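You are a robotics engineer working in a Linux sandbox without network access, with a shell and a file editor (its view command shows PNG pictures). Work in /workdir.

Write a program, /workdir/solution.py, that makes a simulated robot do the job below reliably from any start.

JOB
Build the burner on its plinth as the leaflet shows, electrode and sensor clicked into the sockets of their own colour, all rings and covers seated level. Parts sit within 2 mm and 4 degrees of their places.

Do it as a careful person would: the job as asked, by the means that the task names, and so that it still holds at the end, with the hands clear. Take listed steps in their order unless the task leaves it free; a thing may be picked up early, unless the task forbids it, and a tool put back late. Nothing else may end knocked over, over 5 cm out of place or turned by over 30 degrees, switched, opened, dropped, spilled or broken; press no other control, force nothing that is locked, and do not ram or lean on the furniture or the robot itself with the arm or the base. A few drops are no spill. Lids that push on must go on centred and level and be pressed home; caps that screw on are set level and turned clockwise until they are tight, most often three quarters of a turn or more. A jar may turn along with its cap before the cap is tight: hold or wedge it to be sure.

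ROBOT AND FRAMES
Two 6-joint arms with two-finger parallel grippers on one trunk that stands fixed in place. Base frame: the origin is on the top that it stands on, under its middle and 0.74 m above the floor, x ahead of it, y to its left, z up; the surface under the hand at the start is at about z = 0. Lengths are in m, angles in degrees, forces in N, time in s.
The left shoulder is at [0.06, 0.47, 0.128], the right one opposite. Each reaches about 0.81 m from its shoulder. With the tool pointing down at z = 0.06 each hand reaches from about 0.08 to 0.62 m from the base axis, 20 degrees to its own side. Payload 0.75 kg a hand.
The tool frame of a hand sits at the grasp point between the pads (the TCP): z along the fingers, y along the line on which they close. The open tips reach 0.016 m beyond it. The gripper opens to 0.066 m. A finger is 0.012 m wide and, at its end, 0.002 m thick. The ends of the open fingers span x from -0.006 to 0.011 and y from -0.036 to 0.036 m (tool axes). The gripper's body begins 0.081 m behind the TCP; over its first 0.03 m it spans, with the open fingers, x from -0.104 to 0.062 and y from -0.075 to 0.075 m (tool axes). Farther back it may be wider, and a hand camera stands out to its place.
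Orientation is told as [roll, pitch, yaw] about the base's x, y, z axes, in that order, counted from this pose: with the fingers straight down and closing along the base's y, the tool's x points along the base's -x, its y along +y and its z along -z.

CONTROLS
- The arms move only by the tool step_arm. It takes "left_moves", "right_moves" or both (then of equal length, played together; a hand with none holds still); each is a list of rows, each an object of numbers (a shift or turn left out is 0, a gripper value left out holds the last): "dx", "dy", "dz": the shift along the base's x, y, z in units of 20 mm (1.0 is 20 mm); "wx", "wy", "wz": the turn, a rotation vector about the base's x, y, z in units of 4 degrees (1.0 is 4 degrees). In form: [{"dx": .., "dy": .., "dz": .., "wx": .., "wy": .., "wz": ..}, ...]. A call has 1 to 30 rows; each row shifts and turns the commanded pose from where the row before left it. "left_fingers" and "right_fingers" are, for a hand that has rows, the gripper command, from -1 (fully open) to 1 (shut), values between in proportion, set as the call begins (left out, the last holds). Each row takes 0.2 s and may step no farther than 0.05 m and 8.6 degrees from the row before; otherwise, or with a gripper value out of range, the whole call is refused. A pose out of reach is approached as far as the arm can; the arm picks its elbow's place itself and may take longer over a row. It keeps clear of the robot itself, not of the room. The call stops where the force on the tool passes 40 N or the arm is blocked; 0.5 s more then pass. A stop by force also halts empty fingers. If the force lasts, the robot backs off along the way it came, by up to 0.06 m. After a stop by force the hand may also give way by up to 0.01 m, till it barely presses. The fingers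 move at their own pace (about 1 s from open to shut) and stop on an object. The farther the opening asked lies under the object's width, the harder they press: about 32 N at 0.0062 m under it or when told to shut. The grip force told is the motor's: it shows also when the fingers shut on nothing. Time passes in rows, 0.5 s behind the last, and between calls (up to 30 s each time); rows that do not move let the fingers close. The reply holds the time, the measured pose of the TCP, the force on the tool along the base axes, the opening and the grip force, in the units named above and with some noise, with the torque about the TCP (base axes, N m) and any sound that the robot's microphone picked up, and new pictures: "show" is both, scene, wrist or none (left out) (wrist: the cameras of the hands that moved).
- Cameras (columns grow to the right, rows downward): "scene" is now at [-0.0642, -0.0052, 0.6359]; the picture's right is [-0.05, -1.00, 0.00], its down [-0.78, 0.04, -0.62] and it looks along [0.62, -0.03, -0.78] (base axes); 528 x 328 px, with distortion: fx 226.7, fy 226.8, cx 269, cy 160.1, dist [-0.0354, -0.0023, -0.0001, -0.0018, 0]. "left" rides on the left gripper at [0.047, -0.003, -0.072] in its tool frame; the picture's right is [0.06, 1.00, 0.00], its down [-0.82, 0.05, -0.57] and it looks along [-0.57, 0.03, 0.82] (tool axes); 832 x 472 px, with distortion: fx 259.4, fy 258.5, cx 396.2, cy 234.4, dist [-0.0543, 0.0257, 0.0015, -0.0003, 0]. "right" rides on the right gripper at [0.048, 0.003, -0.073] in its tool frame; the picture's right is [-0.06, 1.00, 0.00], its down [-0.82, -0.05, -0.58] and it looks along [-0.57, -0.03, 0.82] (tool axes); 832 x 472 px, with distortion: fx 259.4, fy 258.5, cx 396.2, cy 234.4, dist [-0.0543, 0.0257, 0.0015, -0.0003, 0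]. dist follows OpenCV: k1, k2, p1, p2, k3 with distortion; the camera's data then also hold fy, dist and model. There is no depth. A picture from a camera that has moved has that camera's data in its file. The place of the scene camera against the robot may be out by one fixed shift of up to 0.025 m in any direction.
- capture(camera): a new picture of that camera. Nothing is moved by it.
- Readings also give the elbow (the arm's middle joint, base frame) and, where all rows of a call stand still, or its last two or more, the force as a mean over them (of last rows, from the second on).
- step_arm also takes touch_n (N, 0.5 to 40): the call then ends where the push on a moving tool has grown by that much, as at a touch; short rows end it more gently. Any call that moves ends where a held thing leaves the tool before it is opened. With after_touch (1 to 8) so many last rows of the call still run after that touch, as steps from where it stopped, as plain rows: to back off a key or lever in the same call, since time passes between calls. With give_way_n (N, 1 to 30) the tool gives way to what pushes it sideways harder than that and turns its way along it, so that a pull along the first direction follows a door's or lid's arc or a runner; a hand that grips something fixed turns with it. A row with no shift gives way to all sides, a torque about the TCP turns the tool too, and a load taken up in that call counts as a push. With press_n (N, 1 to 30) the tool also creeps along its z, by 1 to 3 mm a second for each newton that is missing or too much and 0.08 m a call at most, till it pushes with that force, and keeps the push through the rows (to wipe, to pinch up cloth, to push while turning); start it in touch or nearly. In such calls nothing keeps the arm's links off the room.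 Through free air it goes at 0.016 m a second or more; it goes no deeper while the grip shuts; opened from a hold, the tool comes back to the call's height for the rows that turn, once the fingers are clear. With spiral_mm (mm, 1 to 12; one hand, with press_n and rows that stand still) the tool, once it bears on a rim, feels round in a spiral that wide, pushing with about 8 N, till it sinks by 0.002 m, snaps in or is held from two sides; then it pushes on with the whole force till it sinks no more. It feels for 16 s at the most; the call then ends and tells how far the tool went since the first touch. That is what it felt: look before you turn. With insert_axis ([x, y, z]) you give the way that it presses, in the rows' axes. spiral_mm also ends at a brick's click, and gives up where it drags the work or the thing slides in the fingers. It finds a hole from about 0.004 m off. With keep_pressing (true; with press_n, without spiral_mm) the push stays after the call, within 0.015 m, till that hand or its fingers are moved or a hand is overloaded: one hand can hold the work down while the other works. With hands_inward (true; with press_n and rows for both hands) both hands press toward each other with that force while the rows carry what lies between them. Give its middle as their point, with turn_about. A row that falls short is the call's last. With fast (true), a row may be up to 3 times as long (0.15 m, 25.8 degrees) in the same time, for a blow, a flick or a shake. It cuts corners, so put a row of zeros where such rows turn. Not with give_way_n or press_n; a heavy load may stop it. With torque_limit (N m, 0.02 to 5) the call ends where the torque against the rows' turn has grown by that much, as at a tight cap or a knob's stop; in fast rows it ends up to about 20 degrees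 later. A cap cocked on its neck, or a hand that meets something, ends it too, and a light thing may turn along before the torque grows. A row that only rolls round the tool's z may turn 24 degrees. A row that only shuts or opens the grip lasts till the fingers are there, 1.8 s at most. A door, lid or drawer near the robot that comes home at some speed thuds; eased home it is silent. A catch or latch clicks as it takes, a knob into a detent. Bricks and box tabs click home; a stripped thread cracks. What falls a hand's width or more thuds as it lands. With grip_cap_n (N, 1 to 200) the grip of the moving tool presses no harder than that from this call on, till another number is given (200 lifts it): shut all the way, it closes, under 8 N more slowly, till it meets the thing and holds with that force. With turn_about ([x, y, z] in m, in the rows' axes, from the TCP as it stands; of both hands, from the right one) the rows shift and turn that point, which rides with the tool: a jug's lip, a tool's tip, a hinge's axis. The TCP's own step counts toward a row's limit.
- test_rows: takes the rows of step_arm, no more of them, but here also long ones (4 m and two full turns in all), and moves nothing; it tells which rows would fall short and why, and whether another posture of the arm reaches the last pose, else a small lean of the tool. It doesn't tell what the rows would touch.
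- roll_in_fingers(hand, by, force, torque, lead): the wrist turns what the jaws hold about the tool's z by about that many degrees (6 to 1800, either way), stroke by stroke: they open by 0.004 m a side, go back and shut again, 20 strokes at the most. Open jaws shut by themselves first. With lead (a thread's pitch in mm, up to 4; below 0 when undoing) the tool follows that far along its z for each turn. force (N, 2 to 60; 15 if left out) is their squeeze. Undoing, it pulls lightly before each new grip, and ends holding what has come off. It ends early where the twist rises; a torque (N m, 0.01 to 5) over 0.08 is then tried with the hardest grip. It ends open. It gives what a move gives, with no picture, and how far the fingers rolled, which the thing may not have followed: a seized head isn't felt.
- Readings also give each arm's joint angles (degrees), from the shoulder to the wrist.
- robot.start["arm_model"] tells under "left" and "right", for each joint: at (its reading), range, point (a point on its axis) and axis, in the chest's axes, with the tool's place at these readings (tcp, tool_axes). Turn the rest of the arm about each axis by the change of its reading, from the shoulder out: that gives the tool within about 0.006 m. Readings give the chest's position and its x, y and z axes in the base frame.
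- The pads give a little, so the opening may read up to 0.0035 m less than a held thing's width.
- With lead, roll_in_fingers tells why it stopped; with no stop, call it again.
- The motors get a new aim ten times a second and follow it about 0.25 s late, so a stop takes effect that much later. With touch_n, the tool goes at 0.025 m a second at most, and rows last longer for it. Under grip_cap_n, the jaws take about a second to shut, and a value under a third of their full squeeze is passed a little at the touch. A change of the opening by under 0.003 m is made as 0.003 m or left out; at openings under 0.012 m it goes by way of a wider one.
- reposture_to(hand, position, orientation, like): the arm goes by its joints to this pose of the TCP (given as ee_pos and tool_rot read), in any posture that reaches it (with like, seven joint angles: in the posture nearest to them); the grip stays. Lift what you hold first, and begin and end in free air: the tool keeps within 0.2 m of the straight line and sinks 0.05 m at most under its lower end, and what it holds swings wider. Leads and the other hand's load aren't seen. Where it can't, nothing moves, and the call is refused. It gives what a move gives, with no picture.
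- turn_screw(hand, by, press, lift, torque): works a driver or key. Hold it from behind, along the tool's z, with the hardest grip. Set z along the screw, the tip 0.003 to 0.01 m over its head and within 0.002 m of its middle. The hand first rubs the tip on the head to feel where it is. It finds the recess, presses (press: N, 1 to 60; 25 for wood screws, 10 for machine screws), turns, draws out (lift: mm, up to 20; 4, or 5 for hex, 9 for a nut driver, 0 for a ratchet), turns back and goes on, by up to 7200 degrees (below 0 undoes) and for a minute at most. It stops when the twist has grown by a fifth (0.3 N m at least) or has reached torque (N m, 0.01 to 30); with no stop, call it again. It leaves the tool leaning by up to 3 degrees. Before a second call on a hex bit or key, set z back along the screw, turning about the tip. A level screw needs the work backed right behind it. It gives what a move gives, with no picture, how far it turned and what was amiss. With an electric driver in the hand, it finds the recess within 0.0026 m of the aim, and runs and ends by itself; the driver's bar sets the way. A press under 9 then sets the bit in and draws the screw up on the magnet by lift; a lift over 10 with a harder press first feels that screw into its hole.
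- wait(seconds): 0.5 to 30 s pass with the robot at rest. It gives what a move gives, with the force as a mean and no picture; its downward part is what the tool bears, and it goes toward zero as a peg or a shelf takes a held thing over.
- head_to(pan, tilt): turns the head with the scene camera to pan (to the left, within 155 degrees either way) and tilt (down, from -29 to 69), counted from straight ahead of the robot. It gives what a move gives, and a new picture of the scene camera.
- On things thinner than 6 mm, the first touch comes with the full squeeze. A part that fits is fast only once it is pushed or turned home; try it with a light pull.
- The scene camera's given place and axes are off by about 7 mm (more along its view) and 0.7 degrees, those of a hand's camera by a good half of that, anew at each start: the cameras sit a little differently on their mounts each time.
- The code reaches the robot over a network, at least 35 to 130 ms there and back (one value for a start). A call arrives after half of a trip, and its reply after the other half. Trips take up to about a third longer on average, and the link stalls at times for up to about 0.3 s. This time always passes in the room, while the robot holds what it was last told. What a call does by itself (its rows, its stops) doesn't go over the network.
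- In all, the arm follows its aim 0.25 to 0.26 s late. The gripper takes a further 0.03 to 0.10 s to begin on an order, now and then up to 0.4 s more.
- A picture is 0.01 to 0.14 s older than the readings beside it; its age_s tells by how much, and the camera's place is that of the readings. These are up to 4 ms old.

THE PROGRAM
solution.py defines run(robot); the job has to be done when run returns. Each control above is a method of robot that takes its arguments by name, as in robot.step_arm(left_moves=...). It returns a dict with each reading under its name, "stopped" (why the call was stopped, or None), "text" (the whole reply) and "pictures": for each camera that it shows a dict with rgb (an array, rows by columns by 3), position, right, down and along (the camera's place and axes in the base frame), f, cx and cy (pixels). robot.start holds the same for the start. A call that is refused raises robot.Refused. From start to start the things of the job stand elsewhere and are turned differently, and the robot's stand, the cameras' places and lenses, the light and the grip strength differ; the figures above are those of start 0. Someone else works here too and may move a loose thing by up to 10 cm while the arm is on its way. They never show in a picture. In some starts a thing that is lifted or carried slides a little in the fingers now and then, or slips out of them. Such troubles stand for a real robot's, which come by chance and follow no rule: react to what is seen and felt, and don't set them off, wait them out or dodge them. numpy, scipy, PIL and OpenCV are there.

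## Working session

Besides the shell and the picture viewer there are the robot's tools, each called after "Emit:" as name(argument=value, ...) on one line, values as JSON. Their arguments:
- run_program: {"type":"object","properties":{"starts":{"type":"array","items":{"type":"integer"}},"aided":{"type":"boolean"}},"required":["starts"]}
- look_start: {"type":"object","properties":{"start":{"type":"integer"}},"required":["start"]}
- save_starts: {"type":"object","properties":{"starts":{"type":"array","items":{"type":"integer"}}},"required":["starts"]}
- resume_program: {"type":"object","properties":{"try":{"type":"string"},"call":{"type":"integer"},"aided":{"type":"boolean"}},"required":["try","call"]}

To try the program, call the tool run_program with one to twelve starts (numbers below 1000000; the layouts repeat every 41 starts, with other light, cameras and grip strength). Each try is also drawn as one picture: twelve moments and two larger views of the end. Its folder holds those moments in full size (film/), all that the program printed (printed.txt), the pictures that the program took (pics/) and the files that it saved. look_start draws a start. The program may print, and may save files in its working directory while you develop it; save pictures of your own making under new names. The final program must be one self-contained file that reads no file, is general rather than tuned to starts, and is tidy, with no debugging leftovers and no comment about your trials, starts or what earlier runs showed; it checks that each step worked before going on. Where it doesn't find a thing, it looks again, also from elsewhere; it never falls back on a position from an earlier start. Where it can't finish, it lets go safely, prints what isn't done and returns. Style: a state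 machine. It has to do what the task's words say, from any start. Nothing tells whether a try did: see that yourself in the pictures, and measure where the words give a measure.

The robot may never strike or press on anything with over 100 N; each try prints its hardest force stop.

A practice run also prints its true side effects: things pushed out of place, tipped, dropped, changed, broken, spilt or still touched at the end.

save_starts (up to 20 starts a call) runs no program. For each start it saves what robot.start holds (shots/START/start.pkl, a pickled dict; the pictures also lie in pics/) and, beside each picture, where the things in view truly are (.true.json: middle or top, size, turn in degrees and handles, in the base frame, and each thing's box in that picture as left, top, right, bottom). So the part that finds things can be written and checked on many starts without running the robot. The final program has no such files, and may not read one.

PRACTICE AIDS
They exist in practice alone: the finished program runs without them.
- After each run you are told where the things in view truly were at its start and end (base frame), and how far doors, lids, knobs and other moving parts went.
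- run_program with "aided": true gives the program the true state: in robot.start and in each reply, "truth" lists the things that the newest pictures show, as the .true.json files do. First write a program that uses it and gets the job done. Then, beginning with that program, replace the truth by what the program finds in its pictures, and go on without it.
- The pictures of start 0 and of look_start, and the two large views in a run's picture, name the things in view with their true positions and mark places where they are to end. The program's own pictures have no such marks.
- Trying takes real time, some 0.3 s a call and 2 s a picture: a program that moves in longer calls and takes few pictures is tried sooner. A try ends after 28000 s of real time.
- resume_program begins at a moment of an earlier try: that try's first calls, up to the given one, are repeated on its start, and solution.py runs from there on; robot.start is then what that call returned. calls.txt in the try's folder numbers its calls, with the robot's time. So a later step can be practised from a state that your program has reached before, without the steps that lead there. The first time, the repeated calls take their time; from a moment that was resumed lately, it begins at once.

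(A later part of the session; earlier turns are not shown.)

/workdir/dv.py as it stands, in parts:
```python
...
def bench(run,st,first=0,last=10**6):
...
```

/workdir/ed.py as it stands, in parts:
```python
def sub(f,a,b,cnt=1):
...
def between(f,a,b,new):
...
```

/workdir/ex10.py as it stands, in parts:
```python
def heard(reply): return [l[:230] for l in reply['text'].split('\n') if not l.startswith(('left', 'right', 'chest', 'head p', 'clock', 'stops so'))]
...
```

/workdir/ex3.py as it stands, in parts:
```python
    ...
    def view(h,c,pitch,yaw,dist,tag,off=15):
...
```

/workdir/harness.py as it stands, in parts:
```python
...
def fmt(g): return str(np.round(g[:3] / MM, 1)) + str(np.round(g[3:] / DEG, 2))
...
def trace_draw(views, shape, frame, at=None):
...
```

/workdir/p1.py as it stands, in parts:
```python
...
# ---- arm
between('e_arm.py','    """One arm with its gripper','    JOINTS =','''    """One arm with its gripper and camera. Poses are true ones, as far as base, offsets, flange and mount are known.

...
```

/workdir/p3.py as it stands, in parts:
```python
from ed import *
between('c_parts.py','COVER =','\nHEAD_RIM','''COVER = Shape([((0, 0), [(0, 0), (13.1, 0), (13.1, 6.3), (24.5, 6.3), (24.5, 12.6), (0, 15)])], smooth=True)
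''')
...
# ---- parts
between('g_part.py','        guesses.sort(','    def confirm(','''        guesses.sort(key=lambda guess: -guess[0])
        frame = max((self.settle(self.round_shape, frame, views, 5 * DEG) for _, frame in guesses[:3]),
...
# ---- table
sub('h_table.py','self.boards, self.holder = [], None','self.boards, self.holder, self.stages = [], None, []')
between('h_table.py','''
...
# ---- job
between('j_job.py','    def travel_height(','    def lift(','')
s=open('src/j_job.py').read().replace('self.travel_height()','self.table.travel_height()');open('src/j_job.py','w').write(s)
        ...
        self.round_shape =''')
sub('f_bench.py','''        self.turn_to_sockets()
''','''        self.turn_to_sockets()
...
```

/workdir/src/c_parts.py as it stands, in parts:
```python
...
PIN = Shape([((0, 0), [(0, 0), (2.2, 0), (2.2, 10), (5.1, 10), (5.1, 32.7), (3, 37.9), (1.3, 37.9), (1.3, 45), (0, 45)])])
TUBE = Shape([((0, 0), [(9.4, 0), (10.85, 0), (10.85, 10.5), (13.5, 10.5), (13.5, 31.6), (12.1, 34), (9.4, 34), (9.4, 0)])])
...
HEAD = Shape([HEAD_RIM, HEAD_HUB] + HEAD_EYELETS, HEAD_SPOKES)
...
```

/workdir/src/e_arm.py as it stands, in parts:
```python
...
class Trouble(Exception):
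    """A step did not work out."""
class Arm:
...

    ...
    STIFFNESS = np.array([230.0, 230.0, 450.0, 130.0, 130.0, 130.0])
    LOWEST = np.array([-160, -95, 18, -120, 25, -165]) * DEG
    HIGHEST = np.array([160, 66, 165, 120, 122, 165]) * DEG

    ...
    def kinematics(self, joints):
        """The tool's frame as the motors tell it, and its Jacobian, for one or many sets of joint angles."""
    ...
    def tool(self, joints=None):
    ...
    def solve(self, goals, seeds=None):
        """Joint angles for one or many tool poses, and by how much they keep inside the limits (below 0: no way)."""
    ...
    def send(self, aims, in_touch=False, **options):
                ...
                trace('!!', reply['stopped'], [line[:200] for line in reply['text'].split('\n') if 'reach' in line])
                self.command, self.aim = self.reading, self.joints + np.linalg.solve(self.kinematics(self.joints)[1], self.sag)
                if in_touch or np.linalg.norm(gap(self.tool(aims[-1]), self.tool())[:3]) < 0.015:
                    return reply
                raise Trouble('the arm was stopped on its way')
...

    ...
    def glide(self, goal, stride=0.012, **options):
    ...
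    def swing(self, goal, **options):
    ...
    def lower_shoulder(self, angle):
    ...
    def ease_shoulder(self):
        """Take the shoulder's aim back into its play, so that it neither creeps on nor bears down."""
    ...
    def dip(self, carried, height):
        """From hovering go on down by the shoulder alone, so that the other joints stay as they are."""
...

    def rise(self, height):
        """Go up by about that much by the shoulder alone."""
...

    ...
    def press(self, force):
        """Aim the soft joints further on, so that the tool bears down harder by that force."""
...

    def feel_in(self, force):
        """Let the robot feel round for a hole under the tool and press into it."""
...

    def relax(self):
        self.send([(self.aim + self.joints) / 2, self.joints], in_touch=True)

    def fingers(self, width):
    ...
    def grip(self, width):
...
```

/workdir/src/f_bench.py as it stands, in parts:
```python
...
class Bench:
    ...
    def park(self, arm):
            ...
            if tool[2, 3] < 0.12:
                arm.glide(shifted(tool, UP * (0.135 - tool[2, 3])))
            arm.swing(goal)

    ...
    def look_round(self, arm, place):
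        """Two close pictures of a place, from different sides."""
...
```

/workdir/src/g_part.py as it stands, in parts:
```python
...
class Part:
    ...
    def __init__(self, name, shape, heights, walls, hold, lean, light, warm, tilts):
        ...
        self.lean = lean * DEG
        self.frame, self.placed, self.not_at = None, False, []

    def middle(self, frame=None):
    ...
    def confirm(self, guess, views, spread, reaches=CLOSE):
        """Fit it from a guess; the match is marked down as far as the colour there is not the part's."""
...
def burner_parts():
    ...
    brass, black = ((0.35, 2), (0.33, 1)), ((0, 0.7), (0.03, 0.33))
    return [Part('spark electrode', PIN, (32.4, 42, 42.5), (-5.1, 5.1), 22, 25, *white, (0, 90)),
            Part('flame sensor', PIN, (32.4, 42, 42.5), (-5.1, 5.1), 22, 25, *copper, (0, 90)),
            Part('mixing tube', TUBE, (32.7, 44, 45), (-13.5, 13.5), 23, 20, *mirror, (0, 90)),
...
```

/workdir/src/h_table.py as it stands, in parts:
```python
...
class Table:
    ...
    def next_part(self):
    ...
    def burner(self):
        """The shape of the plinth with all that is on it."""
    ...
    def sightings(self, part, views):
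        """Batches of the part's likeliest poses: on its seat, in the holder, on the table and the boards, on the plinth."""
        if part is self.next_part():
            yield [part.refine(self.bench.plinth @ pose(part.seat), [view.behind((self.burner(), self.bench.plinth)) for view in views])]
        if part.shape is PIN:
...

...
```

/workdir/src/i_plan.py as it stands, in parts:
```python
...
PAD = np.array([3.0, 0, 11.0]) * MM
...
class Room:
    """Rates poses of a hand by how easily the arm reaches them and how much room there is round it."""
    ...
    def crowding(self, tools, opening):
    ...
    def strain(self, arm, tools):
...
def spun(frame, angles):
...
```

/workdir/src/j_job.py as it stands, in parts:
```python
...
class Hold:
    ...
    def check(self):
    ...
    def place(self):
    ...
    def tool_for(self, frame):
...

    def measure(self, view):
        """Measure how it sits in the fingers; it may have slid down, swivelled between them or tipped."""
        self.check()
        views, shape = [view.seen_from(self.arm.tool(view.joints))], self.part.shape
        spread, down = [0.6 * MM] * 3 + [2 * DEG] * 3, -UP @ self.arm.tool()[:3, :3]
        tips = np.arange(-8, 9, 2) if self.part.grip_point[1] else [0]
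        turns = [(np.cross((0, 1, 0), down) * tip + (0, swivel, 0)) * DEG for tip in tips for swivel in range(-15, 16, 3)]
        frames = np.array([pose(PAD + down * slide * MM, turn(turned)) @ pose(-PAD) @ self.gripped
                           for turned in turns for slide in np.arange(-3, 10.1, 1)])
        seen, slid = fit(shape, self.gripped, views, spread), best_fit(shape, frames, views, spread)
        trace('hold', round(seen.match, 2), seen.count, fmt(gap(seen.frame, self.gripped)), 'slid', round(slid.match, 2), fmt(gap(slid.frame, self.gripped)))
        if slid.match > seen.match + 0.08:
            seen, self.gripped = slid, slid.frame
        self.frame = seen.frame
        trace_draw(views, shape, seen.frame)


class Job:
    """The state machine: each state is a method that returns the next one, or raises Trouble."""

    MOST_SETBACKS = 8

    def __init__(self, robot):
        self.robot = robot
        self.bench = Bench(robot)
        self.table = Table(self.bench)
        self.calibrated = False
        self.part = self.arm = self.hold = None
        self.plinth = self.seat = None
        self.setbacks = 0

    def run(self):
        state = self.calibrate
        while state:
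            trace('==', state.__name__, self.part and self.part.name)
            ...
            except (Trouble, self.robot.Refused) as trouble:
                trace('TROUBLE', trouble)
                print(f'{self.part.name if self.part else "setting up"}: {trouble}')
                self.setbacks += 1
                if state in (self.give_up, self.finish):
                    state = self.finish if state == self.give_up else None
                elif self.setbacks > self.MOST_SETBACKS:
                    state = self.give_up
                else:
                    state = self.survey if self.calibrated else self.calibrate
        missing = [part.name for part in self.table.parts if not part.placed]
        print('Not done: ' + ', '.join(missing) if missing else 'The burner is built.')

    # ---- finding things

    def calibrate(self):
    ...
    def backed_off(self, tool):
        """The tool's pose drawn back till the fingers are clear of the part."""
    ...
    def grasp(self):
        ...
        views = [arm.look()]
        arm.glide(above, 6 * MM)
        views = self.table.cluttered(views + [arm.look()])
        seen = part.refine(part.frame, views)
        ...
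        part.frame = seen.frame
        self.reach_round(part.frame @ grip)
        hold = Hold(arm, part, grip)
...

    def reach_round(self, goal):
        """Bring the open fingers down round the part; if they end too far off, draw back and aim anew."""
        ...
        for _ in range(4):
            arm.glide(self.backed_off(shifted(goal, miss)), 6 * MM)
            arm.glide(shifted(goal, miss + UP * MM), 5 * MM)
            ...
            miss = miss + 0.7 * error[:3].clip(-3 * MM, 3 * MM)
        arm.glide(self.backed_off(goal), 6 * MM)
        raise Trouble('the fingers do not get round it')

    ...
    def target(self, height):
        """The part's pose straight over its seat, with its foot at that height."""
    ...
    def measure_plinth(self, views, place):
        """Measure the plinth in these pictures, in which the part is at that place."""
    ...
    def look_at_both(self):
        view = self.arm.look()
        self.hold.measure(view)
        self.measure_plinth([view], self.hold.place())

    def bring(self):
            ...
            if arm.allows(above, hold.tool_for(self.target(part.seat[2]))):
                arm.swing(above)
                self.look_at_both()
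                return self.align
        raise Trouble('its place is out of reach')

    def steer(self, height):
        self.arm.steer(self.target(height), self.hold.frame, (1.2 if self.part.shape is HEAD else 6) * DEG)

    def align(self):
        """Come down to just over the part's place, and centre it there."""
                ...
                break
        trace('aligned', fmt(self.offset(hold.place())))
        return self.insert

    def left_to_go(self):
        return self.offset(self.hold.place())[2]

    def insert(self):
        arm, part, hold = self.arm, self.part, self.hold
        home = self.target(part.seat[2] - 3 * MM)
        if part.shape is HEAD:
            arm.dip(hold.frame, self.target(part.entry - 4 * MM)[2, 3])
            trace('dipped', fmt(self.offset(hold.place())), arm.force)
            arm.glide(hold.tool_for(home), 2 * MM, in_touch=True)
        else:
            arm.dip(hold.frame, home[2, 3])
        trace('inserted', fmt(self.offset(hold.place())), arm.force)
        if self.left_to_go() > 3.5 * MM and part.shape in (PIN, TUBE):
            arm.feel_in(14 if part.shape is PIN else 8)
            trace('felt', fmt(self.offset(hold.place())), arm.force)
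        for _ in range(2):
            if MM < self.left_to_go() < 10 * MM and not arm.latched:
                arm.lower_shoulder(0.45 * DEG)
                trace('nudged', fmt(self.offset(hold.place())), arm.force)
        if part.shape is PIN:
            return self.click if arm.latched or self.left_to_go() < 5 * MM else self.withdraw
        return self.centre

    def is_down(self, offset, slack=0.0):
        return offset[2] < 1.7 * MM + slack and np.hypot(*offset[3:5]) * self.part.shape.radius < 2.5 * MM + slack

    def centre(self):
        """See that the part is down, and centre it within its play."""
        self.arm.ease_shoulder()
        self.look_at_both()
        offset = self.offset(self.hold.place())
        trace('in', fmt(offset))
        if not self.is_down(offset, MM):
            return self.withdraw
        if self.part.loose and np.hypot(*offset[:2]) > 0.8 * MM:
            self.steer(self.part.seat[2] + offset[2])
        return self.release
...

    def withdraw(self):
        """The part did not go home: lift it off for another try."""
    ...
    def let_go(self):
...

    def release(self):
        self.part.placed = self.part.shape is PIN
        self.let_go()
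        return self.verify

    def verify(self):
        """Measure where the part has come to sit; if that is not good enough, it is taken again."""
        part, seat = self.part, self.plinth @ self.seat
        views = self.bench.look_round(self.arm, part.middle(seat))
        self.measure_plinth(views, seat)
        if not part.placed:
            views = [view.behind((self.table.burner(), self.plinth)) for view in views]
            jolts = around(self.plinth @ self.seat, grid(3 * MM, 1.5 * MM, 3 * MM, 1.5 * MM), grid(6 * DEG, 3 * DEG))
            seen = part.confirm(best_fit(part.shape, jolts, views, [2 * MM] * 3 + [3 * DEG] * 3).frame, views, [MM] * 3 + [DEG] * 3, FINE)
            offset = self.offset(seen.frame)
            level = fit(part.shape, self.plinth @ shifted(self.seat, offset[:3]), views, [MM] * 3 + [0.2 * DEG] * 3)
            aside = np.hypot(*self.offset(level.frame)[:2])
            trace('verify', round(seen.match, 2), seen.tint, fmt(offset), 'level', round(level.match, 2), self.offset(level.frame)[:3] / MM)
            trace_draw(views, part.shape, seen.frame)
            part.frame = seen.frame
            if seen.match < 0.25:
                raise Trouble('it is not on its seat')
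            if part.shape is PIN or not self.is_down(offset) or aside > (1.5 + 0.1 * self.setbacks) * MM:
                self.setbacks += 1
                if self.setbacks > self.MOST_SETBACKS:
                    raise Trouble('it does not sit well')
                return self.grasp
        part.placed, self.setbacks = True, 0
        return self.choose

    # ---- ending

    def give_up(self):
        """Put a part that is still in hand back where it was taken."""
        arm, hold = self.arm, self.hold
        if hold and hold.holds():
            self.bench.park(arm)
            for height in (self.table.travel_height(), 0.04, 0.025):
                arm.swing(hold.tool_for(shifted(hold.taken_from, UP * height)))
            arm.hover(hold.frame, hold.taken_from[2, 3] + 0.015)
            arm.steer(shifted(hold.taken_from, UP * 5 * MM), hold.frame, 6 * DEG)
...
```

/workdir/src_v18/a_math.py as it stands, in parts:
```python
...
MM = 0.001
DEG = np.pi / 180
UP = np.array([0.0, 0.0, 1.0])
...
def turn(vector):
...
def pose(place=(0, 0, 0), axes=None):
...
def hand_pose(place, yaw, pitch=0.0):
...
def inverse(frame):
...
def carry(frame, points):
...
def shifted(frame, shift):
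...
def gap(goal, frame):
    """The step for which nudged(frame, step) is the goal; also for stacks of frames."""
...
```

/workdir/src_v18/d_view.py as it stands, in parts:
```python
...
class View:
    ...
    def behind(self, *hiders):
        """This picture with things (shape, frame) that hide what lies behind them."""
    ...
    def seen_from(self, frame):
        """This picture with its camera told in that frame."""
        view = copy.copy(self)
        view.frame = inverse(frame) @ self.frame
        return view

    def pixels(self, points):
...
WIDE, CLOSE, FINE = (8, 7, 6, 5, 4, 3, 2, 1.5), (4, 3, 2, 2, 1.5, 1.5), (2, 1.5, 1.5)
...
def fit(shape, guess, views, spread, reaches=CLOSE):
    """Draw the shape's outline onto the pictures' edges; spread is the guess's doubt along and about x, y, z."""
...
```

```bash
cd /workdir && cp -r src src_v20 && python3 - <<'E'
from ed import *
sub('e_arm.py','''                self.command, self.aim = self.reading, self.joints + np.linalg.solve(self.kinematics(self.joints)[1], self.sag)
''','''                self.command, self.aim = self.reading, self.joints
                self.sag = self.sag.clip(-self.MOST_SAG, self.MOST_SAG)
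''')
sub('e_arm.py','''    LOWEST =''','''    MOST_SAG = np.array([15 * MM] * 3 + [3 * DEG] * 3)
    LOWEST =''')
between('e_arm.py','    def feel_in(','    def relax(','')
sub('e_arm.py','''    def rise(self, height):''','''    def sink(self):
        """From hovering go on down by the shoulder alone, in small steps, till the tool rests lightly on something."""
        lead = 0.6 * DEG
        trace_history = []
        for _ in range(10):
            before = self.joints[1]
            self.lower_shoulder(before + self.drag + lead - self.aim[1])
            trace_history.append(round(float((self.joints[1] - before) / DEG), 2))
            if self.joints[1] - before < 0.25 * lead:
                break
        trace('sink', trace_history, self.force)

    def rise(self, height):''')
sub('f_bench.py','''                arm.glide(shifted(tool, UP * (0.135 - tool[2, 3])))
''','''                arm.rise(0.135 - tool[2, 3])
''')
sub('g_part.py','''self.frame, self.placed, self.not_at = None, False, []''','''self.frame, self.not_at = None, []
        self.placed = self.maybe_on_seat = False''')
sub('h_table.py','''        if part is self.next_part():
            yield''','''        if part.maybe_on_seat:
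            yield''')
sub('d_view.py','''        view.frame = inverse(frame) @ self.frame
''','''        view.frame = inverse(frame) @ self.frame
        view.hiders = [(shape, inverse(frame) @ place) for shape, place in self.hiders]
''')
between('j_job.py','    def measure(self, view):','class Job:','''    def measure(self, view):
        """Measure how it sits in the fingers; it may have slid, swivelled between them or tipped."""
        self.check()
        views, shape = [view.seen_from(self.arm.tool(view.joints))], self.part.shape
        down, by_wall = -UP @ self.arm.tool()[:3, :3], self.part.grip_point[1] > 0
        spread = [0.6 * MM] * 3 + [2 * DEG] * 3 if by_wall else [0.6 * MM, 0.3 * MM, 0.6 * MM, 0.7 * DEG, 2 * DEG, 0.7 * DEG]
        turns = [(np.cross((0, 1, 0), down) * tip + (0, swivel, 0)) * DEG
                 for tip in (range(-8, 9, 2) if by_wall else [0]) for swivel in range(-15, 16, 3)]
        frames = np.array([pose(PAD + down * slide * MM, turn(turned)) @ pose(-PAD) @ self.gripped
                           for turned in turns for slide in range(-5, 11)])
        seen, slid = fit(shape, self.gripped, views, spread), best_fit(shape, frames, views, spread)
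        trace('hold', round(seen.match, 2), seen.count, fmt(gap(seen.frame, self.gripped)), 'slid', round(slid.match, 2), fmt(gap(slid.frame, self.gripped)))
        if slid.match > seen.match + 0.08:
            seen, self.gripped = slid, slid.frame
        self.frame = seen.frame
        trace_draw(views, shape, seen.frame)

    def rests_at(self, height):
        """Knowing its foot to be at that height, mend what a picture tells worst: its distance from the camera."""
        sight = self.frame[:3, 3] - self.arm.mount[:3, 3]
        share = (height - self.place()[2, 3]) / (self.arm.tool()[2, :3] @ sight)
        self.frame = self.gripped = shifted(self.frame, share * sight)


def next_aim(misses):
    """The likeliest offset from its seat at which a part goes in, after it has met the rim at these."""
    spots = grid(2.5 * MM, 0.25 * MM)
    odds = np.exp(-0.5 * (spots ** 2).sum(1) / (0.8 * MM) ** 2)
    for miss in misses:
        odds *= 1 - 0.9 * np.exp(-0.5 * ((spots - miss)[:, :2] ** 2).sum(1) / (0.6 * MM) ** 2)
    return spots[odds.argmax()]


''')
sub('j_job.py','''        self.plinth = self.seat = None
''','''        self.plinth = self.seat = None
        self.misses = []
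''')
sub('j_job.py','''        self.hold.measure(view)
        self.measure_plinth(''','''        self.hold.measure(view.behind((self.table.burner(), self.plinth)))
        self.measure_plinth(''')
sub('j_job.py','''                arm.swing(above)
                self.look_at_both()
''','''                arm.swing(above)
                part.maybe_on_seat = True
                self.look_at_both()
''')
between('j_job.py','    def steer(self, height):','    def align(','''    def steer(self, height, aside=(0, 0, 0)):
        goal = shifted(self.target(height), self.plinth[:3, :3] @ aside)
        self.arm.steer(goal, self.hold.frame, (1.2 if self.part.shape is HEAD else 6) * DEG)

''')
between('j_job.py',"        trace('aligned'",'    def withdraw(','''        trace('aligned', fmt(self.offset(hold.place())))
        self.misses = []
        return self.insert

    def is_down(self, offset, slack=0.0):
        return offset[2] < 1.7 * MM + slack and np.hypot(*offset[3:5]) * self.part.shape.radius < 2.5 * MM + slack

    def insert(self):
        """Lower the part till it rests, and see where that is."""
        arm, part, hold = self.arm, self.part, self.hold
        if part.shape is HEAD:
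            arm.dip(hold.frame, self.target(part.entry - 4 * MM)[2, 3])
            trace('dipped', fmt(self.offset(hold.place())), arm.force)
            arm.glide(hold.tool_for(self.target(part.seat[2])), 2 * MM, in_touch=True)
        arm.sink()
        trace('sunk', fmt(self.offset(hold.place())))
        arm.ease_shoulder()
        self.look_at_both()
        offset = self.offset(hold.place())
        aside = np.hypot(*offset[:2])
        trace('inserted', fmt(offset))
        if self.is_down(offset, MM) and aside < 3.5 * MM:
            if part.loose and aside > 0.8 * MM:
                self.steer(part.seat[2] + offset[2])
            return self.release
        return self.aim_anew if part.shape in (PIN, TUBE) and len(self.misses) < 6 else self.withdraw

    def aim_anew(self):
        """The part has met the rim of its hole: lift it a little and aim for the likeliest spot that is left."""
        arm, part, hold = self.arm, self.part, self.hold
        rim = self.target(part.clear)[2, 3]
        if abs(hold.place()[2, 3] - rim) < 3 * MM:
            hold.rests_at(rim)
        self.misses.append(self.offset(hold.place())[:3])
        trace('miss', self.misses[-1] / MM, 'aim', next_aim(self.misses) / MM)
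        arm.rise(4 * MM)
        self.steer(part.entry, next_aim(self.misses))
        trace('aimed', fmt(self.offset(hold.place())))
        return self.insert

''')
between('j_job.py','    def release(self):','    # ---- ending','''    def release(self):
        self.part.placed = self.part.shape is PIN and self.arm.latched
        self.let_go()
        return self.verify

    def verify(self):
        """Measure where the part has come to sit; if that is not good enough, it is taken again."""
        part, seat = self.part, self.plinth @ self.seat
        views = self.bench.look_round(self.arm, part.middle(seat))
        self.measure_plinth(views, seat)
        if not part.placed:
            views = [view.behind((self.table.burner(), self.plinth)) for view in views]
            jolts = around(self.plinth @ self.seat, grid(3 * MM, 1.5 * MM, 3 * MM, 1.5 * MM), grid(6 * DEG, 3 * DEG))
            seen = part.confirm(best_fit(part.shape, jolts, views, [2 * MM] * 3 + [3 * DEG] * 3).frame, views, [MM] * 3 + [DEG] * 3, FINE)
            offset = self.offset(seen.frame)
            level = fit(part.shape, self.plinth @ shifted(self.seat, offset[:3]), views, [MM] * 3 + [0.2 * DEG] * 3)
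            aside = np.hypot(*self.offset(level.frame)[:2])
            trace('verify', round(seen.match, 2), seen.tint, fmt(offset), 'level', round(level.match, 2), self.offset(level.frame)[:3] / MM)
            trace_draw(views, part.shape, seen.frame)
            part.frame = seen.frame
            if seen.match < 0.25:
                part.maybe_on_seat = False
                raise Trouble('it is not on its seat')
            if part.shape is PIN:
                return self.click
            if not self.is_down(offset) or aside > (1.5 + 0.1 * self.setbacks) * MM:
                return self.once_more('it does not sit well', self.grasp)
        part.placed, self.setbacks = True, 0
        return self.choose

    def click(self):
        """Take a pin that stands in its socket by the tip, bear on its shoulder and press till its latch is heard."""
        arm, part = self.arm, self.part
        room, opening = Room(self.table, part), 18 * MM
        tools = spun(hand_pose(carry(part.frame, PIN_TIP), 0) @ pose(-PAD), [0])
        goals = np.array([hand_pose(carry(part.frame, PIN_TIP), yaw * DEG) @ pose(-PAD) for yaw in range(0, 360, 15)])
        goal = goals[np.argmin(room.crowding(goals, opening) + room.strain(arm, goals))]
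        arm.swing(shifted(goal, UP * 0.04), **arm.fingers(opening))
        self.reach_round(goal, shifted(goal, UP * 0.02))
        arm.steer(goal, np.eye(4), 6 * DEG)
        arm.latched = False
        arm.grip(0)
        for _ in range(12):
            if arm.latched or arm.force[2] > 30:
                break
            arm.press(3.5)
            trace('pressed', fmt(gap(arm.tool(), goal)), arm.force)
        part.placed = arm.latched
        arm.relax()
        arm.grip(opening)
        arm.rise(0.02)
        return self.verify if part.placed else self.once_more('it does not click', self.inspect)

'''.replace("        tools = spun(hand_pose(carry(part.frame, PIN_TIP), 0) @ pose(-PAD), [0])\n",""))
sub('j_job.py','''        self.setbacks += 1
        if self.setbacks > self.MOST_SETBACKS:
            raise Trouble('it does not go home')
        self.look_at_both()
        return self.align
''','''        self.look_at_both()
        return self.once_more('it does not go home', self.align)
''')
sub('j_job.py','''    # ---- finding things
''','''    def once_more(self, trouble, state):
        """Count a setback, and go on with that state unless there have been too many."""
        trace('SETBACK', trouble)
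        print(f'{self.part.name if self.part else "setting up"}: {trouble}')
        self.setbacks += 1
        return state if self.setbacks <= self.MOST_SETBACKS else self.give_up

    # ---- finding things
''')
between('j_job.py',"                trace('TROUBLE'","        missing =",'''                following = self.once_more(trouble, self.survey if self.calibrated else self.calibrate)
                state = {self.give_up: self.finish, self.finish: None}.get(state, following)
''')
sub('j_job.py','self.reach_round(part.frame @ grip)','self.reach_round(part.frame @ grip, self.backed_off(part.frame @ grip))')
sub('j_job.py','def reach_round(self, goal):','def reach_round(self, goal, above):')
sub('j_job.py','arm.glide(self.backed_off(shifted(goal, miss)), 6 * MM)','arm.glide(shifted(above, miss), 6 * MM)')
sub('j_job.py','''        arm.glide(self.backed_off(goal), 6 * MM)
        raise''','''        arm.glide(above, 6 * MM)
        raise''')
sub('c_parts.py','TUBE =','PIN_TIP = np.array([0, 0, 44.0]) * MM\nTUBE =')
sub('g_part.py','22, 25, *white','22, 15, *white')
sub('g_part.py','22, 25, *copper','22, 15, *copper')
E
cat > ex13.py <<'E'

def run(robot):
    job = Job(robot)
    real = job.choose
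    def choose():
        if job.table.parts[2].placed: return job.finish
        return real()
    job.choose = choose
    job.run()
E
python3 build.py dev ex13.py; grep -n "dip(" src/*.py
```

```text
1751 lines
src/e_arm.py:206:    def dip(self, carried, height):
src/j_job.py:289:            arm.dip(hold.frame, self.target(part.entry - 4 * MM)[2, 3])
src/j_job.py:399:            arm.dip(hold.frame, hold.taken_from[2, 3] - 2 * MM)
```

Emit:
run_program(starts=[0,9,17,20,26,30,39,5])

```text
start 0: the program ran to its end; ended at 565 s after 454 calls; force stops 0; side effects: none; picture: runs/021_start0/film.png
truly, at the start (base frame, m): burner plinth middle [0.336, -0.032, 0.023], turned 89.0 degrees; mixing tube middle [0.157, 0.085, 0.017], turned 160.0 degrees; spoked burner head middle [0.471, 0.287, 0.023], turned -162.0 degrees; brass flame ring middle [0.305, 0.312, 0.019], turned 165.0 degrees; black cover ring middle [0.411, -0.289, 0.019], turned -169.0 degrees; small brass crown middle [0.374, -0.48, 0.01], turned -22.0 degrees; small black cover middle [0.25, -0.24, 0.02], turned -90.0 degrees; spark electrode middle [0.435, -0.385, 0.036], turned -90.0 degrees; flame sensor middle [0.375, -0.385, 0.036], turned -90.0 degrees; burner leaflet middle [0.605, -0.02, 0.133], turned -90.0 degrees; burner ring board middle [0.34, 0.26, 0.006], turned -90.0 degrees; burner parts board middle [0.34, -0.3, 0.012], turned -90.0 degrees; teal t-shirt middle [0.246, -0.648, 0.022], its own corners (two of the hem, then the upper outer ends) [[0.269, -0.698, 0.003], [0.24, -0.644, 0.002], [0.307, -0.615, 0.001], [0.131, -0.692, 0.001]], the middle of its top edge [0.21, -0.603, 0.002], 22% lying open
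truly, at the end (base frame, m): burner plinth middle [0.336, -0.033, 0.023], turned 89.0 degrees; mixing tube middle [0.336, -0.033, 0.05], turned 145.0 degrees; spoked burner head middle [0.471, 0.287, 0.023], turned -162.0 degrees; brass flame ring middle [0.305, 0.312, 0.019], turned 165.0 degrees; black cover ring middle [0.411, -0.289, 0.019], turned -169.0 degrees; small brass crown middle [0.374, -0.48, 0.01], turned -22.0 degrees; small black cover middle [0.25, -0.24, 0.02], turned -90.0 degrees; spark electrode middle [0.335, -0.065, 0.056], turned -52.0 degrees; flame sensor middle [0.303, -0.032, 0.056], turned -108.0 degrees; burner parts board middle [0.34, -0.3, 0.012], turned -90.0 degrees; burner ring board middle [0.34, 0.26, 0.006], turned -90.0 degrees; teal t-shirt middle [0.246, -0.648, 0.022], its own corners (two of the hem, then the upper outer ends) [[0.269, -0.698, 0.003], [0.24, -0.644, 0.002], [0.307, -0.615, 0.001], [0.131, -0.692, 0.001]], the middle of its top edge [0.21, -0.603, 0.002], 22% lying open
flame sensor: it does not go home
Not done: spoked head, brass ring, black ring, brass crown, black cover

start 9: the program ran to its end; ended at 392 s after 275 calls; force stops 0; side effects: none; picture: runs/021_start9/film.png
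truly, at the start (base frame, m): burner plinth middle [0.305, -0.024, 0.023], turned -87.0 degrees; mixing tube middle [0.234, 0.166, 0.029], turned 86.0 degrees; spoked burner head middle [0.395, 0.207, 0.023], turned -54.0 degrees; brass flame ring middle [0.316, 0.388, 0.019], turned 177.0 degrees; black cover ring middle [0.383, -0.265, 0.019], turned 162.0 degrees; small brass crown middle [0.248, -0.442, 0.022], turned -73.0 degrees; small black cover middle [0.149, -0.272, 0.008], turned -41.0 degrees; spark electrode middle [0.435, -0.385, 0.036], turned -90.0 degrees; flame sensor middle [0.375, -0.385, 0.036], turned -90.0 degrees; burner parts board middle [0.34, -0.3, 0.012], turned -90.0 degrees; burner ring board middle [0.329, 0.271, 0.006], turned -94.0 degrees; burner leaflet middle [0.622, -0.015, 0.133], turned -90.0 degrees; teal t-shirt middle [0.246, -0.648, 0.022], its own corners (two of the hem, then the upper outer ends) [[0.269, -0.698, 0.003], [0.24, -0.644, 0.002], [0.307, -0.615, 0.001], [0.131, -0.692, 0.001]], the middle of its top edge [0.21, -0.603, 0.002], 22% lying open
truly, at the end (base frame, m): burner plinth middle [0.305, -0.024, 0.023], turned -87.0 degrees; mixing tube middle [0.305, -0.024, 0.05], turned 113.0 degrees; spoked burner head middle [0.395, 0.207, 0.023], turned -54.0 degrees; brass flame ring middle [0.316, 0.388, 0.019], turned 177.0 degrees; black cover ring middle [0.383, -0.265, 0.019], turned 162.0 degrees; small brass crown middle [0.248, -0.442, 0.022], turned -73.0 degrees; small black cover middle [0.149, -0.272, 0.008], turned -41.0 degrees; spark electrode middle [0.304, 0.008, 0.056], turned -20.0 degrees; flame sensor middle [0.337, -0.023, 0.056], turned -41.0 degrees; burner parts board middle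 [0.34, -0.3, 0.012], turned -90.0 degrees; burner ring board middle [0.329, 0.271, 0.006], turned -94.0 degrees; teal t-shirt middle [0.246, -0.648, 0.022], its own corners (two of the hem, then the upper outer ends) [[0.269, -0.698, 0.003], [0.24, -0.644, 0.002], [0.307, -0.615, 0.001], [0.131, -0.692, 0.001]], the middle of its top edge [0.21, -0.603, 0.002], 22% lying open
Not done: spoked head, brass ring, black ring, brass crown, black cover

start 17: the program ran to its end; ended at 358 s after 263 calls; force stops 0; side effects: none; picture: runs/021_start17/film.png
truly, at the start (base frame, m): burner plinth middle [0.239, -0.027, 0.023], turned -173.0 degrees; mixing tube middle [0.155, 0.135, 0.017], turned -21.0 degrees; spoked burner head middle [0.316, 0.195, 0.023], turned -158.0 degrees; brass flame ring middle [0.296, 0.363, 0.019], turned 95.0 degrees; black cover ring middle [0.391, -0.244, 0.019], turned -149.0 degrees; small brass crown middle [0.18, -0.368, 0.019], turned -162.0 degrees; small black cover middle [0.167, -0.252, 0.01], turned 47.0 degrees; spark electrode middle [0.435, -0.385, 0.036], turned -90.0 degrees; flame sensor middle [0.375, -0.385, 0.036], turned -90.0 degrees; burner parts board middle [0.34, -0.3, 0.012], turned -90.0 degrees; burner ring board middle [0.34, 0.26, 0.006], turned -90.0 degrees; teal t-shirt middle [0.246, -0.648, 0.022], its own corners (two of the hem, then the upper outer ends) [[0.269, -0.698, 0.003], [0.24, -0.644, 0.002], [0.307, -0.615, 0.001], [0.131, -0.692, 0.001]], the middle of its top edge [0.21, -0.603, 0.002], 22% lying open; burner leaflet middle [0.61, -0.017, 0.133], turned -89.0 degrees
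truly, at the end (base frame, m): burner plinth middle [0.239, -0.027, 0.023], turned -173.0 degrees; mixing tube middle [0.239, -0.026, 0.05], turned 0.0 degrees; spoked burner head middle [0.316, 0.195, 0.023], turned -158.0 degrees; brass flame ring middle [0.296, 0.363, 0.019], turned 95.0 degrees; black cover ring middle [0.391, -0.244, 0.019], turned -149.0 degrees; small brass crown middle [0.18, -0.368, 0.019], turned -162.0 degrees; small black cover middle [0.167, -0.252, 0.01], turned 47.0 degrees; spark electrode middle [0.271, -0.023, 0.056], turned -43.0 degrees; flame sensor middle [0.243, -0.059, 0.056], turned -48.0 degrees; burner parts board middle [0.34, -0.3, 0.012], turned -90.0 degrees; burner ring board middle [0.34, 0.26, 0.006], turned -90.0 degrees; teal t-shirt middle [0.246, -0.648, 0.022], its own corners (two of the hem, then the upper outer ends) [[0.269, -0.698, 0.003], [0.24, -0.644, 0.002], [0.307, -0.615, 0.001], [0.131, -0.692, 0.001]], the middle of its top edge [0.21, -0.603, 0.002], 22% lying open
Not done: spoked head, brass ring, black ring, brass crown, black cover

start 20: the program ran to its end; ended at 1075 s after 719 calls; force stops 0; side effects: none; picture: runs/021_start20/film.png
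truly, at the start (base frame, m): burner plinth middle [0.373, -0.021, 0.023], turned 7.0 degrees; mixing tube middle [0.225, 0.082, 0.013], turned -180.0 degrees; spoked burner head middle [0.41, 0.2, 0.023], turned -50.0 degrees; brass flame ring middle [0.294, 0.423, 0.016], turned 170.0 degrees; black cover ring middle [0.39, -0.275, 0.019], turned 109.0 degrees; small brass crown middle [0.234, -0.39, 0.022], turned -163.0 degrees; small black cover middle [0.159, -0.236, 0.008], turned 168.0 degrees; spark electrode middle [0.435, -0.385, 0.036], turned -90.0 degrees; flame sensor middle [0.375, -0.385, 0.036], turned -90.0 degrees; burner ring board middle [0.34, 0.26, 0.006], turned -90.0 degrees; burner leaflet middle [0.605, -0.02, 0.133], turned -90.0 degrees; burner parts board middle [0.34, -0.3, 0.012], turned -90.0 degrees
truly, at the end (base frame, m): burner plinth middle [0.359, -0.012, 0.023], turned 11.0 degrees; mixing tube middle [0.228, 0.033, 0.014], turned -176.0 degrees; spoked burner head middle [0.41, 0.2, 0.023], turned -50.0 degrees; brass flame ring middle [0.294, 0.423, 0.016], turned 170.0 degrees; black cover ring middle [0.39, -0.275, 0.019], turned 109.0 degrees; small brass crown middle [0.234, -0.39, 0.022], turned -163.0 degrees; small black cover middle [0.159, -0.236, 0.008], turned 168.0 degrees; spark electrode middle [0.327, -0.018, 0.056], turned -84.0 degrees; flame sensor middle [0.353, 0.02, 0.057], turned -12.0 degrees; burner parts board middle [0.34, -0.3, 0.012], turned -90.0 degrees; burner ring board middle [0.34, 0.26, 0.006], turned -90.0 degrees; teal t-shirt middle [0.245, -0.648, 0.022], its own corners (two of the hem, then the upper outer ends) [[0.268, -0.699, 0.003], [0.239, -0.644, 0.002], [0.307, -0.616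, 0.001], [0.13, -0.692, 0.001]], the middle of its top edge [0.21, -0.603, 0.002], 22% lying open
mixing tube: it is not where it was seen
mixing tube: it was moved
mixing tube: it is not where it was seen
mixing tube: it does not go home
mixing tube: it does not go home
mixing tube: it does not go home
mixing tube: the plinth was moved
mixing tube: the plinth was moved
mixing tube: the plinth was moved
Not done: mixing tube, spoked head, brass ring, black ring, brass crown, black cover

start 26: the program ran to its end; ended at 449 s after 327 calls; force stops 0; side effects: none; picture: runs/021_start26/film.png
truly, at the start (base frame, m): burner plinth middle [0.305, -0.005, 0.023], turned -87.0 degrees; mixing tube middle [0.157, 0.1, 0.017], turned -107.0 degrees; spoked burner head middle [0.449, 0.309, 0.023], turned -4.0 degrees; brass flame ring middle [0.271, 0.371, 0.019], turned -35.0 degrees; black cover ring middle [0.312, -0.237, 0.019], turned 66.0 degrees; small brass crown middle [0.287, -0.387, 0.022], turned 141.0 degrees; small black cover middle [0.173, -0.216, 0.01], turned 16.0 degrees; spark electrode middle [0.435, -0.385, 0.036], turned -90.0 degrees; flame sensor middle [0.375, -0.385, 0.036], turned -90.0 degrees; burner parts board middle [0.34, -0.3, 0.012], turned -90.0 degrees; burner leaflet middle [0.613, -0.058, 0.133], turned -88.0 degrees; burner ring board middle [0.34, 0.26, 0.006], turned -90.0 degrees; teal t-shirt middle [0.245, -0.648, 0.022], its own corners (two of the hem, then the upper outer ends) [[0.268, -0.699, 0.003], [0.239, -0.644, 0.002], [0.307, -0.616, 0.001], [0.13, -0.692, 0.001]], the middle of its top edge [0.21, -0.603, 0.002], 22% lying open
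truly, at the end (base frame, m): burner plinth middle [0.224, -0.031, 0.023], turned -85.0 degrees; mixing tube middle [0.224, -0.031, 0.05], turned -58.0 degrees; spoked burner head middle [0.449, 0.309, 0.023], turned -4.0 degrees; brass flame ring middle [0.271, 0.371, 0.019], turned -35.0 degrees; black cover ring middle [0.312, -0.237, 0.019], turned 66.0 degrees; small brass crown middle [0.287, -0.387, 0.022], turned 141.0 degrees; small black cover middle [0.173, -0.216, 0.01], turned 16.0 degrees; spark electrode middle [0.221, 0.001, 0.056], turned -32.0 degrees; flame sensor middle [0.256, -0.029, 0.056], turned -40.0 degrees; burner parts board middle [0.34, -0.3, 0.012], turned -90.0 degrees; burner ring board middle [0.34, 0.26, 0.006], turned -90.0 degrees; teal t-shirt middle [0.245, -0.648, 0.022], its own corners (two of the hem, then the upper outer ends) [[0.268, -0.699, 0.003], [0.239, -0.644, 0.002], [0.307, -0.616, 0.001], [0.13, -0.692, 0.001]], the middle of its top edge [0.21, -0.603, 0.002], 22% lying open
setting up: the left arm could not be trued on the plinth
mixing tube: it does not go home
Not done: spoked head, brass ring, black ring, brass crown, black cover

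start 30: the program ran to its end; ended at 476 s after 348 calls; force stops 0; side effects: none; picture: runs/021_start30/film.png
truly, at the start (base frame, m): burner plinth middle [0.3, -0.02, 0.023], turned -90.0 degrees; mixing tube middle [0.148, -0.03, 0.017], turned 108.0 degrees; spoked burner head middle [0.22, 0.185, 0.023], turned 166.0 degrees; brass flame ring middle [0.279, 0.402, 0.019], turned -41.0 degrees; black cover ring middle [0.356, -0.267, 0.019], turned 171.0 degrees; small brass crown middle [0.254, -0.441, 0.022], turned 11.0 degrees; small black cover middle [0.158, -0.271, 0.01], turned -15.0 degrees; spark electrode middle [0.426, -0.405, 0.036], turned -91.0 degrees; flame sensor middle [0.366, -0.404, 0.036], turned -91.0 degrees; burner parts board middle [0.333, -0.318, 0.012], turned -91.0 degrees; burner ring board middle [0.333, 0.257, 0.006], turned -90.0 degrees; teal t-shirt middle [0.245, -0.648, 0.022], its own corners (two of the hem, then the upper outer ends) [[0.268, -0.699, 0.003], [0.239, -0.644, 0.002], [0.307, -0.616, 0.001], [0.13, -0.692, 0.001]], the middle of its top edge [0.21, -0.603, 0.002], 22% lying open
truly, at the end (base frame, m): burner plinth middle [0.3, -0.02, 0.023], turned -90.0 degrees; mixing tube middle [0.3, -0.02, 0.05], turned 47.0 degrees; spoked burner head middle [0.22, 0.185, 0.023], turned 166.0 degrees; brass flame ring middle [0.279, 0.402, 0.019], turned -41.0 degrees; black cover ring middle [0.356, -0.267, 0.019], turned 171.0 degrees; small brass crown middle [0.254, -0.441, 0.022], turned 11.0 degrees; small black cover middle [0.158, -0.271, 0.01], turned -15.0 degrees; spark electrode middle [0.3, 0.012, 0.056], turned -25.0 degrees; flame sensor middle [0.333, -0.02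, 0.056], turned -51.0 degrees; burner parts board middle [0.333, -0.319, 0.012], turned -91.0 degrees; burner ring board middle [0.333, 0.257, 0.006], turned -90.0 degrees; teal t-shirt middle [0.245, -0.648, 0.022], its own corners (two of the hem, then the upper outer ends) [[0.268, -0.699, 0.003], [0.239, -0.644, 0.002], [0.307, -0.616, 0.001], [0.13, -0.692, 0.001]], the middle of its top edge [0.21, -0.603, 0.002], 22% lying open
spark electrode: it does not go home
Not done: spoked head, brass ring, black ring, brass crown, black cover

start 39: the program ran to its end; ended at 600 s after 439 calls; force stops 0; side effects: none; picture: runs/021_start39/film.png
truly, at the start (base frame, m): burner plinth middle [0.306, -0.021, 0.023], turned -91.0 degrees; mixing tube middle [0.157, 0.05, 0.017], turned 11.0 degrees; spoked burner head middle [0.4, 0.225, 0.023], turned -45.0 degrees; brass flame ring middle [0.297, 0.401, 0.019], turned 165.0 degrees; black cover ring middle [0.428, -0.279, 0.019], turned -91.0 degrees; small brass crown middle [0.249, -0.33, 0.022], turned -44.0 degrees; small black cover middle [0.171, -0.223, 0.01], turned -63.0 degrees; spark electrode middle [0.435, -0.385, 0.036], turned -90.0 degrees; flame sensor middle [0.375, -0.385, 0.036], turned -90.0 degrees; burner parts board middle [0.34, -0.3, 0.012], turned -90.0 degrees; burner leaflet middle [0.605, -0.02, 0.133], turned -90.0 degrees; burner ring board middle [0.325, 0.279, 0.006], turned -85.0 degrees; teal t-shirt middle [0.245, -0.648, 0.022], its own corners (two of the hem, then the upper outer ends) [[0.268, -0.699, 0.003], [0.239, -0.644, 0.002], [0.307, -0.616, 0.001], [0.13, -0.692, 0.001]], the middle of its top edge [0.21, -0.603, 0.002], 22% lying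 open
truly, at the end (base frame, m): burner plinth middle [0.306, -0.021, 0.023], turned -91.0 degrees; mixing tube middle [0.306, -0.021, 0.05], turned 97.0 degrees; spoked burner head middle [0.4, 0.225, 0.023], turned -45.0 degrees; brass flame ring middle [0.297, 0.401, 0.019], turned 165.0 degrees; black cover ring middle [0.428, -0.279, 0.019], turned -91.0 degrees; small brass crown middle [0.249, -0.33, 0.022], turned -44.0 degrees; small black cover middle [0.171, -0.223, 0.01], turned -63.0 degrees; spark electrode middle [0.306, 0.012, 0.056], turned -46.0 degrees; flame sensor middle [0.338, -0.021, 0.056], turned -54.0 degrees; burner parts board middle [0.34, -0.3, 0.012], turned -90.0 degrees; burner ring board middle [0.325, 0.279, 0.006], turned -85.0 degrees; teal t-shirt middle [0.245, -0.648, 0.022], its own corners (two of the hem, then the upper outer ends) [[0.268, -0.699, 0.003], [0.239, -0.644, 0.002], [0.307, -0.616, 0.001], [0.13, -0.692, 0.001]], the middle of its top edge [0.21, -0.603, 0.002], 22% lying open
mixing tube: it is not where it was seen
mixing tube: it does not go home
Not done: spoked head, brass ring, black ring, brass crown, black cover

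start 5: the program ran to its end; ended at 591 s after 453 calls; force stops 0; side effects: none; picture: runs/021_start5/film.png
truly, at the start (base frame, m): burner plinth middle [0.3, -0.02, 0.023], turned -90.0 degrees; mixing tube middle [0.173, 0.07, 0.017], turned -178.0 degrees; spoked burner head middle [0.47, 0.296, 0.023], turned 84.0 degrees; brass flame ring middle [0.294, 0.387, 0.019], turned 119.0 degrees; black cover ring middle [0.416, -0.292, 0.019], turned 93.0 degrees; small brass crown middle [0.3, -0.361, 0.022], turned 38.0 degrees; small black cover middle [0.191, -0.226, 0.02], turned 134.0 degrees; spark electrode middle [0.435, -0.385, 0.036], turned -90.0 degrees; flame sensor middle [0.375, -0.385, 0.036], turned -90.0 degrees; burner leaflet middle [0.605, -0.02, 0.133], turned -90.0 degrees; burner parts board middle [0.34, -0.3, 0.012], turned -90.0 degrees; burner ring board middle [0.33, 0.28, 0.006], turned -89.0 degrees
truly, at the end (base frame, m): burner plinth middle [0.3, -0.02, 0.023], turned -90.0 degrees; mixing tube middle [0.3, -0.02, 0.05], turned 82.0 degrees; spoked burner head middle [0.47, 0.296, 0.023], turned 84.0 degrees; brass flame ring middle [0.294, 0.387, 0.019], turned 119.0 degrees; black cover ring middle [0.416, -0.292, 0.019], turned 93.0 degrees; small brass crown middle [0.3, -0.361, 0.022], turned 38.0 degrees; small black cover middle [0.191, -0.226, 0.02], turned 134.0 degrees; spark electrode middle [0.3, 0.013, 0.056], turned -39.0 degrees; flame sensor middle [0.333, -0.02, 0.056], turned -44.0 degrees; burner parts board middle [0.34, -0.3, 0.012], turned -90.0 degrees; burner ring board middle [0.33, 0.28, 0.006], turned -89.0 degrees; teal t-shirt middle [0.246, -0.648, 0.022],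 its own corners (two of the hem, then the upper outer ends) [[0.269, -0.698, 0.003], [0.24, -0.644, 0.002], [0.307, -0.615, 0.001], [0.131, -0.692, 0.001]], the middle of its top edge [0.21, -0.603, 0.002], 22% lying open
spark electrode: it does not go home
mixing tube: it does not go home
Not done: spoked head, brass ring, black ring, brass crown, black cover
```

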